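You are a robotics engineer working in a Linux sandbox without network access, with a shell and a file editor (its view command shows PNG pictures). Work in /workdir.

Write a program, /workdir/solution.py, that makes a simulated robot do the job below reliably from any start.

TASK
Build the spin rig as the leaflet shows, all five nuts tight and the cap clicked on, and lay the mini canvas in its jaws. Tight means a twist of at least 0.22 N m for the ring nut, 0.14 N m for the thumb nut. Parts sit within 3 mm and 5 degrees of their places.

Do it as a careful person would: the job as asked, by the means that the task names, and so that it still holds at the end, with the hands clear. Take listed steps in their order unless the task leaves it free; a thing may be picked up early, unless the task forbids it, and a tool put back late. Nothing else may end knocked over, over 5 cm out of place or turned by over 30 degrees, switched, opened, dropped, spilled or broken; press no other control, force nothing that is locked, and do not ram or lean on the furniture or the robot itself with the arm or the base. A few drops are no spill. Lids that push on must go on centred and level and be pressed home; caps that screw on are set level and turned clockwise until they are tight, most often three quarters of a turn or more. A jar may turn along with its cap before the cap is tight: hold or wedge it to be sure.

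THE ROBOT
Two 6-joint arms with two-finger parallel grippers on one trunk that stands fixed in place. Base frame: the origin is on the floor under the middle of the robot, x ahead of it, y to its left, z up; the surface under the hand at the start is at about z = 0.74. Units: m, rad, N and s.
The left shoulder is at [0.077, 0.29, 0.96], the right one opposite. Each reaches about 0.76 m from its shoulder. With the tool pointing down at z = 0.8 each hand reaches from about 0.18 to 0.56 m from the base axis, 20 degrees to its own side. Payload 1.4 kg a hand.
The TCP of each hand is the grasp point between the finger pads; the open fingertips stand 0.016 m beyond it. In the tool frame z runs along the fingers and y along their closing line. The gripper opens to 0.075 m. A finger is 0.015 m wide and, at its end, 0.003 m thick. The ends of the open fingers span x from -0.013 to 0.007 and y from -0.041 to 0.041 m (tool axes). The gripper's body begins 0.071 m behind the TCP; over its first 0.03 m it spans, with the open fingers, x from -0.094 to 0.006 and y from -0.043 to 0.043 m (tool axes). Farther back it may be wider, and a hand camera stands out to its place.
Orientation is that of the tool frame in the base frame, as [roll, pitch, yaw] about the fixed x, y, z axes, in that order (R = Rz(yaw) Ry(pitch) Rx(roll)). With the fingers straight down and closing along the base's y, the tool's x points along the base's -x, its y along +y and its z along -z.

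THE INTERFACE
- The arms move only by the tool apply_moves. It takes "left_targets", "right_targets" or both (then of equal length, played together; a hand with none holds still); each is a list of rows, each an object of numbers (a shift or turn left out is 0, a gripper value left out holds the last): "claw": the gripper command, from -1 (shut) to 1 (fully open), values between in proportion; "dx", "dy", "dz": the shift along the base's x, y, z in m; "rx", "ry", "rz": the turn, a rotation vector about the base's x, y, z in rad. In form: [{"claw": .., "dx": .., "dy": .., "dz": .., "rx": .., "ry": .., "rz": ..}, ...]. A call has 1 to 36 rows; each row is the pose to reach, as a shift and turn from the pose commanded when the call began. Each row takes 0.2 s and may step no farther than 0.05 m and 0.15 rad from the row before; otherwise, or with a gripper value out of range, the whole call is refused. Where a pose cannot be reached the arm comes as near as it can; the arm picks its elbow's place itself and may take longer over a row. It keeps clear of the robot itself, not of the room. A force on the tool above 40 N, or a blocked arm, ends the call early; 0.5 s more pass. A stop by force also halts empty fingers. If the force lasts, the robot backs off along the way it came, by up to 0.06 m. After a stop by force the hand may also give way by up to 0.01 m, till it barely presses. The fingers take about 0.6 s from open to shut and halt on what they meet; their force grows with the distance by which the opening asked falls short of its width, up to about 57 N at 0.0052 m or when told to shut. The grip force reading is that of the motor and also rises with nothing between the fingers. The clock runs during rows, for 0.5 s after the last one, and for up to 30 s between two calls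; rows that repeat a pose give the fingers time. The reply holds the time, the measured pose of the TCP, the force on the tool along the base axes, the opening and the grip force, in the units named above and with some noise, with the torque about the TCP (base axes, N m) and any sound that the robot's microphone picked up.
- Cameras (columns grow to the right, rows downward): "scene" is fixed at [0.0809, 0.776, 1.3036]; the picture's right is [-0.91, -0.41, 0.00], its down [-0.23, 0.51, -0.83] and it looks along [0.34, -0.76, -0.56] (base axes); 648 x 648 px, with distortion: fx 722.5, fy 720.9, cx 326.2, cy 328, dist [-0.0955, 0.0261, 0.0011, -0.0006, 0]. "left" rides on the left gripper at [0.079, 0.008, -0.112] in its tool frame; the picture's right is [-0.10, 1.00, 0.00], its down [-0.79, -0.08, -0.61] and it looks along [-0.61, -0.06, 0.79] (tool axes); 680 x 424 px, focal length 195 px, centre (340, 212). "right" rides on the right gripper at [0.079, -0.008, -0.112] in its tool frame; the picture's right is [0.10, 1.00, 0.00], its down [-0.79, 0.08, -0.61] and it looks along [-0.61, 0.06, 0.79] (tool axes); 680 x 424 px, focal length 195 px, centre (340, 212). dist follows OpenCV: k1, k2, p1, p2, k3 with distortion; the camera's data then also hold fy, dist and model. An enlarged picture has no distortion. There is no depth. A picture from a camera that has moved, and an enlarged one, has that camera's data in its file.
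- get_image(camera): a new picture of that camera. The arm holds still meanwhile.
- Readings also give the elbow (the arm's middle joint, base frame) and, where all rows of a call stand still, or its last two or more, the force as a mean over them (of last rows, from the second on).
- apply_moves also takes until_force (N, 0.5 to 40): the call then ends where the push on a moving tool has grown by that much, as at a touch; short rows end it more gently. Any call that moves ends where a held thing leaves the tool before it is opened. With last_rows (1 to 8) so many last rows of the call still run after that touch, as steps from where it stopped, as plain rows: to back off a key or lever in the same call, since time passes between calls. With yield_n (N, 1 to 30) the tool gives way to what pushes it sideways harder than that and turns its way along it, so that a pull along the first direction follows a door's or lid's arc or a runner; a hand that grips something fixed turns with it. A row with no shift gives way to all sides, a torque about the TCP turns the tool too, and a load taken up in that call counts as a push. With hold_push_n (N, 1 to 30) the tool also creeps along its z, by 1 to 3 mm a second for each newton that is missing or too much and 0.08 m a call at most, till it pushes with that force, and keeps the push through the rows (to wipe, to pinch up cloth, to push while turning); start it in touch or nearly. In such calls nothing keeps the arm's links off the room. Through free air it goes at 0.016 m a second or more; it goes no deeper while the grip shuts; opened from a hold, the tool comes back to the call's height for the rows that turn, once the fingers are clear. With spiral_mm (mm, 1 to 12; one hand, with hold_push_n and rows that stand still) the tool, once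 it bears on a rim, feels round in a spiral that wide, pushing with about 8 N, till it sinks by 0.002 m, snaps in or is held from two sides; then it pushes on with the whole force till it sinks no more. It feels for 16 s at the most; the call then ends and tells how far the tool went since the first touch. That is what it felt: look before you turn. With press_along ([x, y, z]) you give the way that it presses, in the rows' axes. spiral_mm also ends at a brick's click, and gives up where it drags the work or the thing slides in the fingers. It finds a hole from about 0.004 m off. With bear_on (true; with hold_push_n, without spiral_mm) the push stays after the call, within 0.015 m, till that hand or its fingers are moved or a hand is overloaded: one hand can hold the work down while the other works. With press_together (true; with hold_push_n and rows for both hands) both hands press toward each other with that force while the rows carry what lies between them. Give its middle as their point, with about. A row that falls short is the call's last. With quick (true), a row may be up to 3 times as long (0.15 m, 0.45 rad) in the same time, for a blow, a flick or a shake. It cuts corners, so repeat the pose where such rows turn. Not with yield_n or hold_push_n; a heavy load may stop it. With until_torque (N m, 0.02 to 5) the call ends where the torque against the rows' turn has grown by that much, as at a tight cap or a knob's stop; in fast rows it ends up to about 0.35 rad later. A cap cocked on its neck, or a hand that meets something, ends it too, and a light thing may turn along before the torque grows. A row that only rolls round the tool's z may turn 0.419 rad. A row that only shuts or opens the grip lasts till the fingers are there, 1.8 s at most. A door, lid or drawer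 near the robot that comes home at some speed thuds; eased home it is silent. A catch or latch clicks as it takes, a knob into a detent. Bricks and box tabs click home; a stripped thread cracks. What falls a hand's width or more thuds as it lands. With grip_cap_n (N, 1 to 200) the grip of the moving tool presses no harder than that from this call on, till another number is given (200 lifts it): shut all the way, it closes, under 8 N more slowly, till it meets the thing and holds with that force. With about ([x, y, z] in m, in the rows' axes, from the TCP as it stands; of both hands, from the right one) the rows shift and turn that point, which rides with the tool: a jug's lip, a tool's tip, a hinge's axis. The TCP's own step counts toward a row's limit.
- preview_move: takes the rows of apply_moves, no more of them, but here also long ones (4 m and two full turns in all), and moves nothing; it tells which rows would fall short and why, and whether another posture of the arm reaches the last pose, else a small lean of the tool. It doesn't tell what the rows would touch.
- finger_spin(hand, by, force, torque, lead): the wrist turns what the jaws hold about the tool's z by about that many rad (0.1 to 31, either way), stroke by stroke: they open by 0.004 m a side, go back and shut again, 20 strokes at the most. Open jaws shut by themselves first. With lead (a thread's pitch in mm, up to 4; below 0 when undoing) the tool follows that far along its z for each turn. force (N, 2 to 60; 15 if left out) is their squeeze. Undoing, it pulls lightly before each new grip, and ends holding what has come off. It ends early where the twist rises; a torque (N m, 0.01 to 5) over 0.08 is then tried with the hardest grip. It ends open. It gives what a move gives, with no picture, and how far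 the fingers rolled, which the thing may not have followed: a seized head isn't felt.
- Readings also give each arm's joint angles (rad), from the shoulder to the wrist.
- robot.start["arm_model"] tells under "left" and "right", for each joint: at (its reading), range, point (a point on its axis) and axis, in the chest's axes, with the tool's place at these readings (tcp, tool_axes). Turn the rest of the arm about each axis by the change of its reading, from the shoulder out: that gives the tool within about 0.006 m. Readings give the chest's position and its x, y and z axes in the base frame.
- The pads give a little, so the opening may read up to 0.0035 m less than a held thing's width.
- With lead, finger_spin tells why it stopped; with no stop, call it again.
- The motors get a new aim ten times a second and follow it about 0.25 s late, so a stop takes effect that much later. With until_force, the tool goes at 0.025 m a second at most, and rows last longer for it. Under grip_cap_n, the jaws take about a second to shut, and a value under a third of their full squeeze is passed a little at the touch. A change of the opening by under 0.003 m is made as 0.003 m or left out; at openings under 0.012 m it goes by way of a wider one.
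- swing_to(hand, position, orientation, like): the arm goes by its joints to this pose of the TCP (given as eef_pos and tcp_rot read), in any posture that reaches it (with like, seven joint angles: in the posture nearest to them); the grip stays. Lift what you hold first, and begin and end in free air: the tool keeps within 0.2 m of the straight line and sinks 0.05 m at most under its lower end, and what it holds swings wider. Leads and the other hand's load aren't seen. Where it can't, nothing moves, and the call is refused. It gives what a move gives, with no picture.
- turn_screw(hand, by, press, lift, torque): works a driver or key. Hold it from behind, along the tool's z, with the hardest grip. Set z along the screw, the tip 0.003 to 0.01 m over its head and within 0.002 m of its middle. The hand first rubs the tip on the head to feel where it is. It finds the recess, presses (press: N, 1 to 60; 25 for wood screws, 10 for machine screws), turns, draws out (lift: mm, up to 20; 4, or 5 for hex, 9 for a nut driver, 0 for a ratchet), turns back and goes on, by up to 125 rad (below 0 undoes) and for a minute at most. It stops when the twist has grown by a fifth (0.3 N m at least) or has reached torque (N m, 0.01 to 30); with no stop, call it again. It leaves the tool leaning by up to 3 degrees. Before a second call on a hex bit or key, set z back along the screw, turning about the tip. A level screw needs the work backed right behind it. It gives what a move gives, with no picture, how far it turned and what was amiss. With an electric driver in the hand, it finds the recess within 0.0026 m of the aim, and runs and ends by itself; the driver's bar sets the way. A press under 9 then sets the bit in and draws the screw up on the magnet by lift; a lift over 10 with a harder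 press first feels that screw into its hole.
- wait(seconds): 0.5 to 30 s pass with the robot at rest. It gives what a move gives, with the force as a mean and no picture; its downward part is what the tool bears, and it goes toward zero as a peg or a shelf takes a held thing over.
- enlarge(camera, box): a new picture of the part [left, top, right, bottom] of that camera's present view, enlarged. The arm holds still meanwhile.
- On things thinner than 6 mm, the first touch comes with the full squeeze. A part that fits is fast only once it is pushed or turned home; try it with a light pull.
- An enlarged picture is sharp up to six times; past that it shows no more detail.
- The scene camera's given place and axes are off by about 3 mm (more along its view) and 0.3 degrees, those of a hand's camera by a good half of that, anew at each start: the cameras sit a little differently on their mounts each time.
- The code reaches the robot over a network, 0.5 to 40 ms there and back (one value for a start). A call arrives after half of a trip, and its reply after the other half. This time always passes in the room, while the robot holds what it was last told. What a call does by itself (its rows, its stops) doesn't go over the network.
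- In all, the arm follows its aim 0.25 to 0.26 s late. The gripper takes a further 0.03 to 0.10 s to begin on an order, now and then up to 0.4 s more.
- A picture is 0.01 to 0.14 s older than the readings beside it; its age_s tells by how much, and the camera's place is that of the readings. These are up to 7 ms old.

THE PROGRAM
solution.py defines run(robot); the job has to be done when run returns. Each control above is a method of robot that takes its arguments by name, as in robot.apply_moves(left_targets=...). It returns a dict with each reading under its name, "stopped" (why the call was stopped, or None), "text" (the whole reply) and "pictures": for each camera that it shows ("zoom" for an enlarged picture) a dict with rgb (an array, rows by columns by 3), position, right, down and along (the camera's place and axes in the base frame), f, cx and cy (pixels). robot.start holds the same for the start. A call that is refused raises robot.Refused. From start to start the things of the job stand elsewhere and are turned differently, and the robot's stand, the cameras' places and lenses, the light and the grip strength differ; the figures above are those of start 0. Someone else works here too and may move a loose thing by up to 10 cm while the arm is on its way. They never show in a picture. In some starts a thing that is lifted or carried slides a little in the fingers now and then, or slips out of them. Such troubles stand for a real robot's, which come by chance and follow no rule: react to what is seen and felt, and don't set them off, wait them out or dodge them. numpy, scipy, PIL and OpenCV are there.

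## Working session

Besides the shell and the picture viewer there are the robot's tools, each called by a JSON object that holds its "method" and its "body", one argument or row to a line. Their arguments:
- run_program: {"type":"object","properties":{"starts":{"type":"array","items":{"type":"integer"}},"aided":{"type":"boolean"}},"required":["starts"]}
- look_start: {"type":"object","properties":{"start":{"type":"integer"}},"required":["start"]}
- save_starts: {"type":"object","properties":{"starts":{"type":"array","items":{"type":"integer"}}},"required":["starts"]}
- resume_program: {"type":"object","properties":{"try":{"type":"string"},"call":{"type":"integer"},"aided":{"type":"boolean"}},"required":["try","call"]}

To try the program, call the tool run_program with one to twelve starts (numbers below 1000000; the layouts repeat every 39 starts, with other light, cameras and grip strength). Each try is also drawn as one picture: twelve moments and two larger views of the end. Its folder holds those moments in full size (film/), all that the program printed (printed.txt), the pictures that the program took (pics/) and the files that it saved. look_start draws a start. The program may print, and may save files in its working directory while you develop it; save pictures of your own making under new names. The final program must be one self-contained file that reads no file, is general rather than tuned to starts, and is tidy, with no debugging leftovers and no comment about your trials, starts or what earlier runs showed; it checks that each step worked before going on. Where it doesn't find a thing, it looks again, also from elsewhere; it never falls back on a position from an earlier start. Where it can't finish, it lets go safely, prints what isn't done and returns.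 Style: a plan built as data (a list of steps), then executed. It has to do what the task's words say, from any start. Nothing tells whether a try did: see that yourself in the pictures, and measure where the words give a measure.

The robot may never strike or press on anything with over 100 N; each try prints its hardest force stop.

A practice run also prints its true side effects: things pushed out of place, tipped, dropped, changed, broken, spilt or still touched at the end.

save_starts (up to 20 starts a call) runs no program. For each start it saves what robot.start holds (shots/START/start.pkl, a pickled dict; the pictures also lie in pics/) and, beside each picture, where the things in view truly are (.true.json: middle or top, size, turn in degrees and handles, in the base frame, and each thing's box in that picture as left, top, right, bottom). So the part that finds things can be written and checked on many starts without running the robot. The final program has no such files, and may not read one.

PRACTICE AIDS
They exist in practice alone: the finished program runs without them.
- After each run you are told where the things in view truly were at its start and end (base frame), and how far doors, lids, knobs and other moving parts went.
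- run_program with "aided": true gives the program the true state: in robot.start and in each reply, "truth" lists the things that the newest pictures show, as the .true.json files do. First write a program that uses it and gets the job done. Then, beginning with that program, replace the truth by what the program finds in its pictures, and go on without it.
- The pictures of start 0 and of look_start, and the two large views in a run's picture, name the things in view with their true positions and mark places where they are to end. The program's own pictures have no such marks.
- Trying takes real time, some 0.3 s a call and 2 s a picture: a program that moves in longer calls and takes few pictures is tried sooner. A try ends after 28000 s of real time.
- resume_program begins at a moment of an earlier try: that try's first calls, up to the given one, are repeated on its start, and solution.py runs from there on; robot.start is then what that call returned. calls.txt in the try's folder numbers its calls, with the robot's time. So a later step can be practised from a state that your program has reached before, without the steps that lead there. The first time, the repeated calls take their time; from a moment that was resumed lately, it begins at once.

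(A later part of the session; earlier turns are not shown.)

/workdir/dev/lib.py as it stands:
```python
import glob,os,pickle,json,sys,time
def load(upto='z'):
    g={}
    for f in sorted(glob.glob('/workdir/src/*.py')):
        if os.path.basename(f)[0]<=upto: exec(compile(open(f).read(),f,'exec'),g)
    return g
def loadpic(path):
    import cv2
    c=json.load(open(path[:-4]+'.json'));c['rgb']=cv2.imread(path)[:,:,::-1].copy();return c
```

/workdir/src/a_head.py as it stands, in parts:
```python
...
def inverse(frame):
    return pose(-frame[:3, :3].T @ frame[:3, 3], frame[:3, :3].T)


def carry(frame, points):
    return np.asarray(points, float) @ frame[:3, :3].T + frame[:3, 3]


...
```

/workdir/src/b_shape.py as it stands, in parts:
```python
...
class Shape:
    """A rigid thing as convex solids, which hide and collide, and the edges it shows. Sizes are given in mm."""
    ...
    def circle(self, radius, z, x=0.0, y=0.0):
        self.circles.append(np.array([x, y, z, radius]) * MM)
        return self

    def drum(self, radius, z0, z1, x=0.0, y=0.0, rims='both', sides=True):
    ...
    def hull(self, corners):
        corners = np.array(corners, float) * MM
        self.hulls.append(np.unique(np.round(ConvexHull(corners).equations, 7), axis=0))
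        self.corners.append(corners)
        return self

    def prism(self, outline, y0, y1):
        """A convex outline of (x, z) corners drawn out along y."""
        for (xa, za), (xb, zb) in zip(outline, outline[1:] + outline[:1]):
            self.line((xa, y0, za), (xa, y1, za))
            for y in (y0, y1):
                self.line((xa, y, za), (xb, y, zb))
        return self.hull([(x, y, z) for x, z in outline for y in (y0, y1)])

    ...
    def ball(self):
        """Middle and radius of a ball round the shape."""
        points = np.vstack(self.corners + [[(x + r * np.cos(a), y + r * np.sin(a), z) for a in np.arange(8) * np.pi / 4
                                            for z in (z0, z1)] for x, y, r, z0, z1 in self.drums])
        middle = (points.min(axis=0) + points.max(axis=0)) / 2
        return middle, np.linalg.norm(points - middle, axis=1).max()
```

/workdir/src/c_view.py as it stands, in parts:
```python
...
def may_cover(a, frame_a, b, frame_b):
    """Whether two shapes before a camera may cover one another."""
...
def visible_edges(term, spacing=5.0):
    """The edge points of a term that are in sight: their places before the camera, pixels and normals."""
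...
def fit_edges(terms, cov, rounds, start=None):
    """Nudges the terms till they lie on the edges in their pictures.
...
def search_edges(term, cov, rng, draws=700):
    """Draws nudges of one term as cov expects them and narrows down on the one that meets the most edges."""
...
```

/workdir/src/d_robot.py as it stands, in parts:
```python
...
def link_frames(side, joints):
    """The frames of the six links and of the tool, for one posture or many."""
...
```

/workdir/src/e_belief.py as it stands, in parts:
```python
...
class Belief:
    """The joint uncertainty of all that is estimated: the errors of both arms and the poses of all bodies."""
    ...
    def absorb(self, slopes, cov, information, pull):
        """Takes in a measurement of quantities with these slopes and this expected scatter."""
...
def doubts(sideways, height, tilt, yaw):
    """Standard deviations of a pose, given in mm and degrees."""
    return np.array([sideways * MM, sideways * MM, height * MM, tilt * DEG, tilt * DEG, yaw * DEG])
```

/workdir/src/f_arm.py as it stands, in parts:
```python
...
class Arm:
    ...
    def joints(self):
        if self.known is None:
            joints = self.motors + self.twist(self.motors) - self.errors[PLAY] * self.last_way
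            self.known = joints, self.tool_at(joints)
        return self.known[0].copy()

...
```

View /workdir/out/a.png

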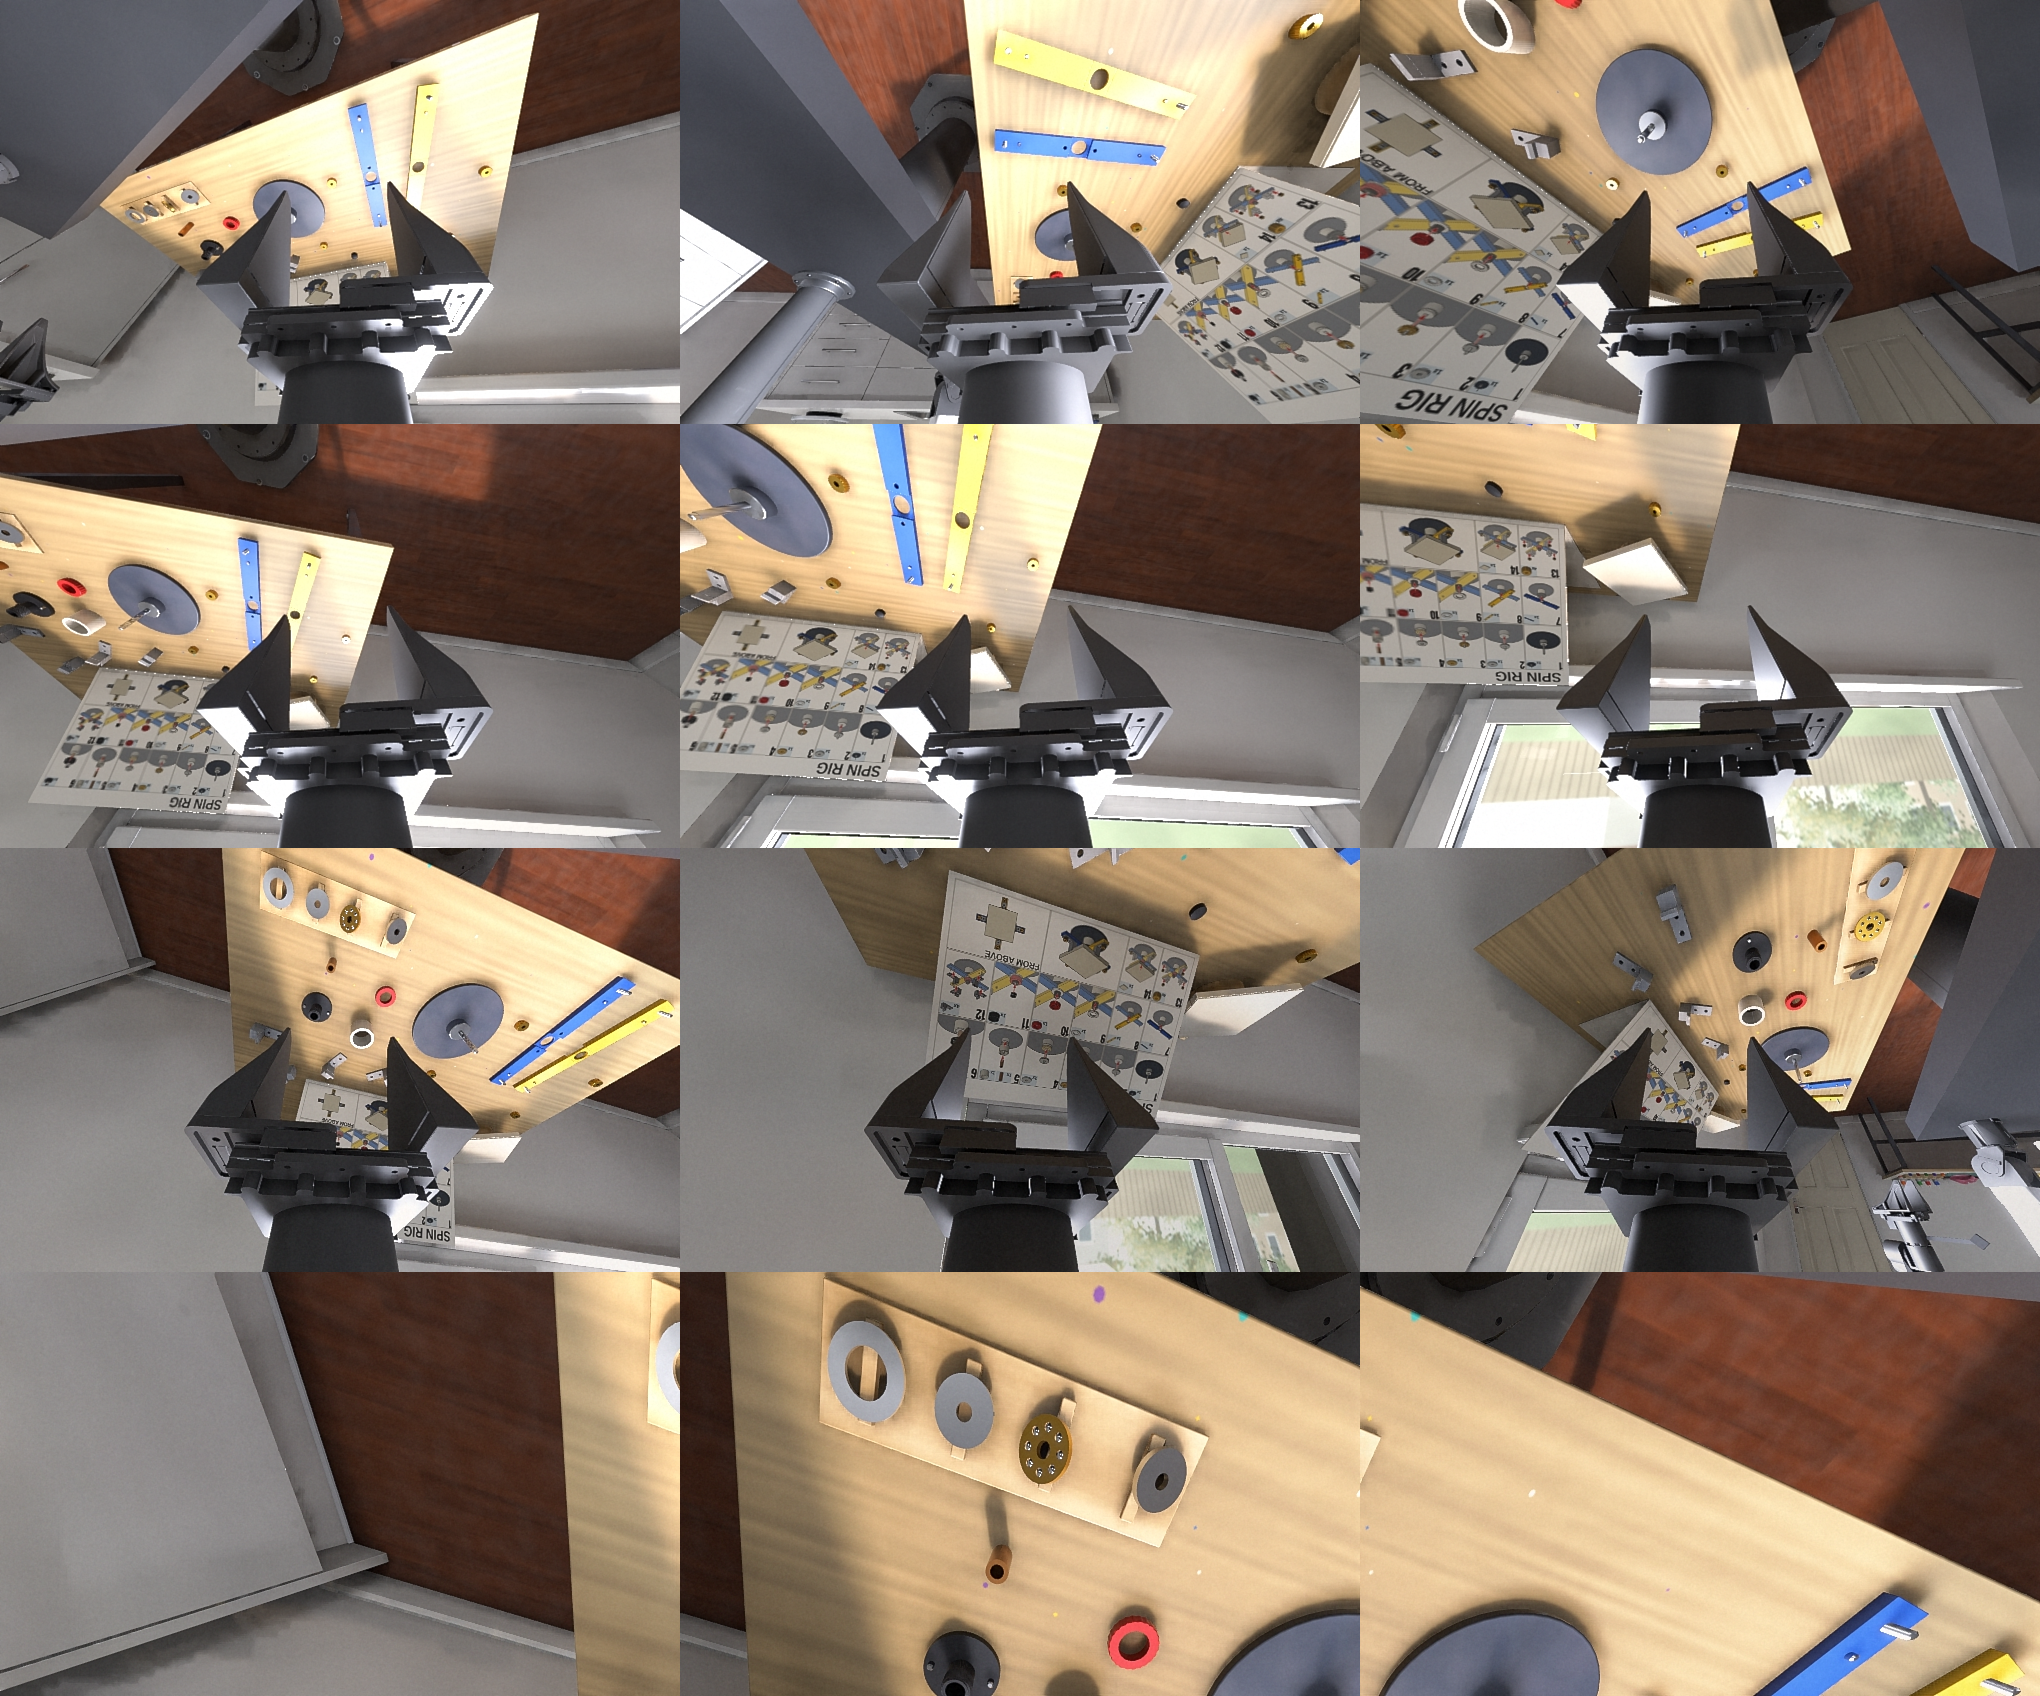

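```bash
cd /workdir; cat > src/g_parts.py <<'EOF'
# ---------------------------------------------------------------- the kit

def ring_shape(outer, inner, height):
    return Shape().drum(outer, 0, height).circle(inner, height).circle(inner, 0)


def hub_shape():
    shape = Shape().drum(29, 0, 8).drum(10.6, 8, 38, rims='foot').drum(9, 38, 39.5, rims='top', sides=False).circle(7.2, 39.5)
    for x in (-23, 23):
        shape.drum(2.5, 8, 14, x, rims='foot')
    return shape


def bar_shape(notch_on_top):
    shape = Shape().box(-128, -15.4, -15, 15, 0, 10).box(15.4, 128, -15, 15, 0, 10)
    shape.box(-15.4, 15.4, -15, 15, *((0, 5) if notch_on_top else (5, 10))).circle(11.2, 5 if notch_on_top else 10)
    for sign in (-1, 1):
        shape.drum(3, 10, 26, sign * 113, rims='foot').circle(2, 27, sign * 113)
        shape.drum(2.5, 10, 14, sign * 92, rims='foot').circle(1.4, 15, sign * 92)
        if notch_on_top:
            shape.circle(3.1, 10, sign * 23)
    return shape


def jaw_shape():
    shape = Shape().box(-31.5, -10, -11, 11, 0, 28).box(-10, 31.5, -11, 11, 0, 5.5)
    return shape.prism([(-17, 28), (-10, 28), (-10, 40), (-13.5, 40), (-17, 36)], -11, 11).circle(2.9, 5.5, -0.7).circle(3.55, 5.5, 20.2)


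def board_shape():
    shape = Shape().box(-107.5, 107.5, -29, 29, 0, 4)
    for x in (-79.5, -26.5, 26.5, 79.5):
        shape.box(x - 3, x + 3, -23, 23, 4, 12)
    return shape


def stand_shape():
    shape = Shape().prism([(0, 0), (3, 0), (153, 259), (150, 260)], -210, 210)
    return shape.hull([(x, y, z) for x, z in ((3, 0), (170, 0), (150, 255)) for y in (-205, 205)])


Kind = namedtuple('Kind', 'name count shape colour period')
BASE = Kind('base', 1, Shape().drum(80, 0, 10).drum(18, 10, 29).circle(17, 30).drum(4, 30, 86)
            .drum(2.8, 86, 91, rims='top').circle(1.9, 92), 'grey', 0)
WASHER = Kind('bearing washer', 2, ring_shape(16, 4.4, 5), 'grey', 0)
CAGE = Kind('ball cage', 1, ring_shape(16, 4.4, 6), 'yellow', 0)
BUSH = Kind('bush', 1, ring_shape(7, 4.15, 38), 'bronze', 0)
SLEEVE = Kind('splash sleeve', 1, ring_shape(23, 18.5, 34), 'white', 0)
HUB = Kind('hub', 1, hub_shape(), 'black', np.pi)
LOWER_BAR = Kind('lower bar', 1, bar_shape(True), 'blue', np.pi)
UPPER_BAR = Kind('upper bar', 1, bar_shape(False), 'yellow', np.pi)
WIDE_WASHER = Kind('wide washer', 1, ring_shape(20, 11, 4), 'grey', 0)
RING_NUT = Kind('ring nut', 1, ring_shape(18, 10.8, 12), 'red', 0)
CAP = Kind('cap', 1, Shape().drum(9, 0, 10), 'black', 0)
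JAW = Kind('jaw', 4, jaw_shape(), 'grey', 2 * np.pi)
THUMB_NUT = Kind('thumb nut', 4, ring_shape(9.3, 3.25, 12), 'yellow', 0)
CANVAS = Kind('canvas', 1, Shape().box(-75, 75, -75, 75, 0, 16), 'white', np.pi / 2)
BOARD = Kind('washer board', 1, board_shape(), 'wood', np.pi)
STAND = Kind('leaflet stand', 1, stand_shape(), 'grey', 2 * np.pi)
TABLE = Kind('table', 1, Shape().box(-325, 325, -430, 430, -25, 0), 'wood', np.pi)
RISER = Kind('riser', 1, Shape().drum(45, 0, 47), 'wood', 0)
KIT = (BASE, WASHER, CAGE, BUSH, SLEEVE, HUB, LOWER_BAR, UPPER_BAR, WIDE_WASHER, RING_NUT, CAP, JAW, THUMB_NUT, CANVAS)
FURNITURE = (TABLE, STAND, BOARD, RISER)
EOF
cat > src/h_world.py <<'EOF'
# ---------------------------------------------------------------- the scene as it is known

ROUNDS = ((1, 4), (1, 3), (0, 3), (0, 2), (0, 2))
Sighting = namedtuple('Sighting', 'terms slopes cov fit support count')


class Thing(Body):
    def __init__(self, belief, kind):
        super().__init__(belief, kind.shape, None, np.eye(4), np.zeros(6))
        self.kind, self.known, self.fitted = kind, False, False

    def middle(self):
        return carry(self.frame(), self.shape.ball[0])


class World:
    """Both arms and all things, and the means to check them against pictures."""

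    def __init__(self, robot):
        self.robot, self.belief, self.rng = robot, Belief(), np.random.default_rng(0)
        self.arms = [Arm(robot, side, self.belief) for side in SHOULDERS]
        self.things = [Thing(self.belief, kind) for kind in KIT + FURNITURE for _ in range(kind.count)]

    def all(self, kind):
        return [thing for thing in self.things if thing.kind is kind]

    def one(self, kind):
        return self.all(kind)[0]

    def other(self, arm):
        return self.arms[1 - self.arms.index(arm)]

    def robot_solids(self, arm):
        """The shapes of an arm but for its camera, with their poses."""
        frames, tool = link_frames(arm.side, arm.joints()), arm.frame()
        solids = [(shape, frames[link]) for link, shape in ARM_LINKS.items()] + [(PALM, tool)]
        return solids + [(shapes[sign], finger.frame()) for sign, finger in arm.fingers.items()
                         for shapes in (FINGERS, FINGER_ROOTS)]

    def blockers(self, arm, but=()):
        """All that may hide something from this arm's camera, but for the bodies named."""
        other, back = self.other(arm), inverse(arm.camera.frame())
        own = [body.shape for body in but if body.parent is arm]
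        solids = [(shape, frame, 1.0 * MM) for shape, frame in self.robot_solids(arm)[2:] if shape not in own]
        solids += [(shape, frame, 6 * MM) for shape, frame in self.robot_solids(other) + [(CAMERA_STALK, other.frame()), (PLATFORM, np.eye(4))]]
        solids += [(thing.shape, thing.frame(), -0.2 * MM if thing.kind in (BOARD, RISER, BASE) else 0.3 * MM)
                   for thing in self.things if thing.known and thing not in but and thing.kind is not TABLE]
        return [(shape, back @ frame, margin) for shape, frame, margin in solids]

    def sight(self, arm, views, bodies, rounds=ROUNDS, draws=700):
        """Fits bodies to pictures that this arm has just taken, without yet believing the outcome."""
        back, blockers = inverse(arm.camera.frame()), self.blockers(arm, bodies)
        terms, slopes, owners = [], [], []
        for body in bodies:
            frame = back @ body.frame()
            near = [item for item in blockers if may_cover(body.shape, frame, *item[:2])]
            for view in views:
                terms.append(Term(view, body.shape, frame, near))
                slopes.append(self.belief.slopes(arm.camera, body))
                owners.append(body)
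        slopes = np.vstack(slopes)
        floors = [np.diag(doubts(0.06, 0.06, 0.06, 0.06) ** 2) + np.outer(*[np.r_[term.frame[:3, 3], 0, 0, 0] * 0.0015] * 2) for term in terms]
        cov = slopes @ self.belief.cov @ slopes.T + np.kron(np.equal.outer(owners, owners), np.ones((6, 6))) * np.tile(np.vstack(floors), len(terms))
        start = None
        if draws:
            first = int(np.argmax([len(visible_edges(term)[0]) for term in terms]))
            own = slice(6 * first, 6 * first + 6)
            start = cov[:, own] @ np.linalg.solve(cov[own, own], search_edges(terms[first], cov[own, own], self.rng, draws))
        fit = fit_edges(terms, cov, rounds, start)
        return Sighting(terms, slopes, cov, fit, fit.support @ fit.counts / max(fit.counts.sum(), 1), fit.counts.sum())

    def believe(self, sighting):
        fit = sighting.fit
        sound = fit.support > 0.3
        self.belief.absorb(sighting.slopes, sighting.cov, block_diag(*fit.information * sound[:, None, None]),
                           (fit.pull * sound[:, None]).ravel())
EOF
cat > dev/draw.py <<'EOF'
import cv2,numpy as np
def overlay(g,world,arm,view,bodies=None,sc=1,col=(0,0,255)):
    im=cv2.resize(view.rgb[:,:,::-1],None,fx=sc,fy=sc,interpolation=cv2.INTER_CUBIC).copy()
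    back=g['inverse'](arm.camera.frame())
    for b in bodies or [t for t in world.things if t.known]:
        _,px,_=g['visible_edges'](g['Term'](view,b.shape,back@b.frame(),world.blockers(arm,[b])),5/sc)
        for p in px: cv2.circle(im,tuple(np.round(((p+.5)*sc-.5)*16).astype(int)),13,col,-1,cv2.LINE_AA,4)
    return im
def mont(ims,n,name='/workdir/out/a.png',sc=1):
    h=max(i.shape[0] for i in ims);w=max(i.shape[1] for i in ims)
    ims=[cv2.copyMakeBorder(i,0,h-i.shape[0],0,w-i.shape[1],0) for i in ims]+[np.zeros((h,w,3),np.uint8)]*(-len(ims)%n)
    im=np.vstack([np.hstack(ims[i:i+n]) for i in range(0,len(ims),n)])
    cv2.imwrite(name,im if sc==1 else cv2.resize(im,None,fx=sc,fy=sc,interpolation=cv2.INTER_AREA))
EOF
cat > dev/col.py <<'EOF'
import sys; sys.path.insert(0,'/workdir/dev')
from lib import *
from draw import *
globals().update(load('h'))
ims=[]
for s,i in ((9,3),(9,11),(1,2),(1,11),(0,3),(6,11),(11,4),(14,11)):
    log=pickle.load(open(f'runs/014_start{s}/log.pkl','rb'));rgb=log[i]['views'][0][0][:260]
    L=np.log(cv2.GaussianBlur(rgb.astype(np.float32),(0,0),.7)+8);u,v=L[...,0]-L[...,1],L[...,2]-L[...,1]
    w=(v<-.12)&(v>-.65)&(u>0)&(u<.35)&(L[...,1]>4.3);u0,v0=np.median(u[w]),np.median(v[w]);print(s,u0,v0,np.percentile(u[w],[5,95]),np.percentile(v[w],[5,95]),np.exp(np.percentile(L[...,1][w],[5,50,95])))
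    c=np.dstack([128+(v-v0)*300,np.full_like(u,128),128+(u-u0)*500]).clip(0,255).astype(np.uint8)
    ims+=[rgb[:,:,::-1],c]
mont(ims,4,sc=.75)
EOF
python dev/col.py
```

```text
9 0.14230108 -0.25122547 [0.00516443 0.19953032] [-0.33388577 -0.13177681] [ 95.84295368 220.20467969 261.07668752]
9 0.14397907 -0.245265 [0.03694391 0.19356523] [-0.32330742 -0.19120569] [102.28820428 210.94467148 252.49849943]
1 0.11548233 -0.20073628 [0.0931505  0.13837433] [-0.24251735 -0.14451253] [104.24970948 143.84734349 210.91090234]
1 0.054742098 -0.15265751 [0.04158559 0.09586618] [-0.22115753 -0.12625537] [120.46011218 190.7438639  225.19051309]
0 0.077913284 -0.15816927 [0.05879664 0.10249996] [-0.20913696 -0.12364578] [143.92964284 185.34898399 216.66169869]
6 0.07776928 -0.13772607 [0.05626976 0.14714086] [-0.4654038  -0.12130415] [ 81.39731592 112.37471438 129.8751613 ]
11 0.06662035 -0.16951942 [0.03920102 0.10556412] [-0.22704613 -0.12854803] [ 93.24816433 169.55591663 230.86935172]
14 0.04977584 -0.13180542 [0.0097414  0.24222872] [-0.22328162 -0.12148869] [ 95.29473419 219.03101123 259.6136625 ]
```

View /workdir/out/a.png

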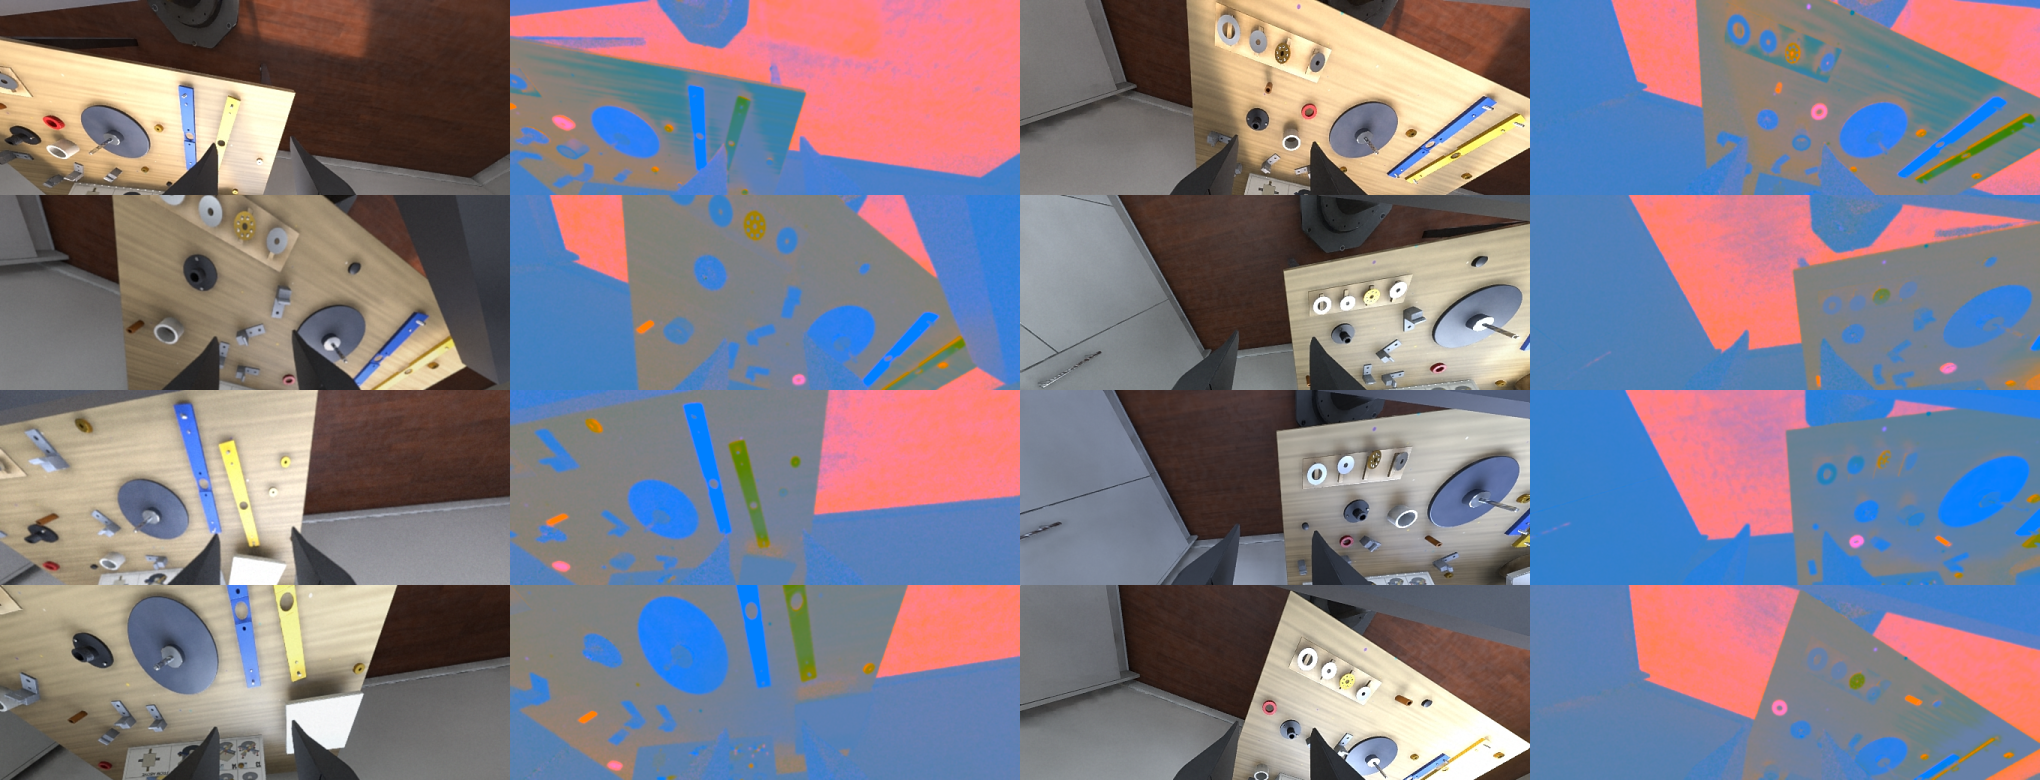

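```bash
cd /workdir; python - <<'EOF'
import sys; sys.path.insert(0,'/workdir/dev')
from lib import *
from draw import *
ims=[]
for s,i in ((14,11),(14,0),(11,4),(9,1)):
    log=pickle.load(open(f'runs/014_start{s}/log.pkl','rb'));V=log[i]['views']
    print(s,[(V[0][0][:170,x:x+272].mean((0,1)).round(),v[0].mean((0,1)).round()) for x,v in zip((0,204,408),V[1:])],V[0][0].mean())
    ims+=[V[0][0][:,:,::-1],V[2][0][:,:,::-1],V[3][0][:,:,::-1]]
mont(ims[:6],3)
EOF
```

```text
14 [(array([83., 77., 76.]), array([108.,  99.,  99.])), (array([122., 110.,  99.]), array([99., 88., 80.])), (array([138., 124., 116.]), array([115., 102.,  95.]))] 127.82256751757306
14 [(array([61., 65., 73.]), array([ 99., 106., 120.])), (array([128., 124., 119.]), array([128., 124., 117.])), (array([202., 200., 188.]), array([205., 201., 186.]))] 117.04410839807622
11 [(array([142., 137., 127.]), array([159., 154., 142.])), (array([170., 169., 161.]), array([189., 189., 179.])), (array([113., 103.,  92.]), array([117., 106.,  95.]))] 120.16908874398815
9 [(array([97., 80., 80.]), array([103.,  86.,  86.])), (array([191., 176., 150.]), array([165., 147., 123.])), (array([201., 184., 155.]), array([177., 158., 131.]))] 134.7258555308916
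```

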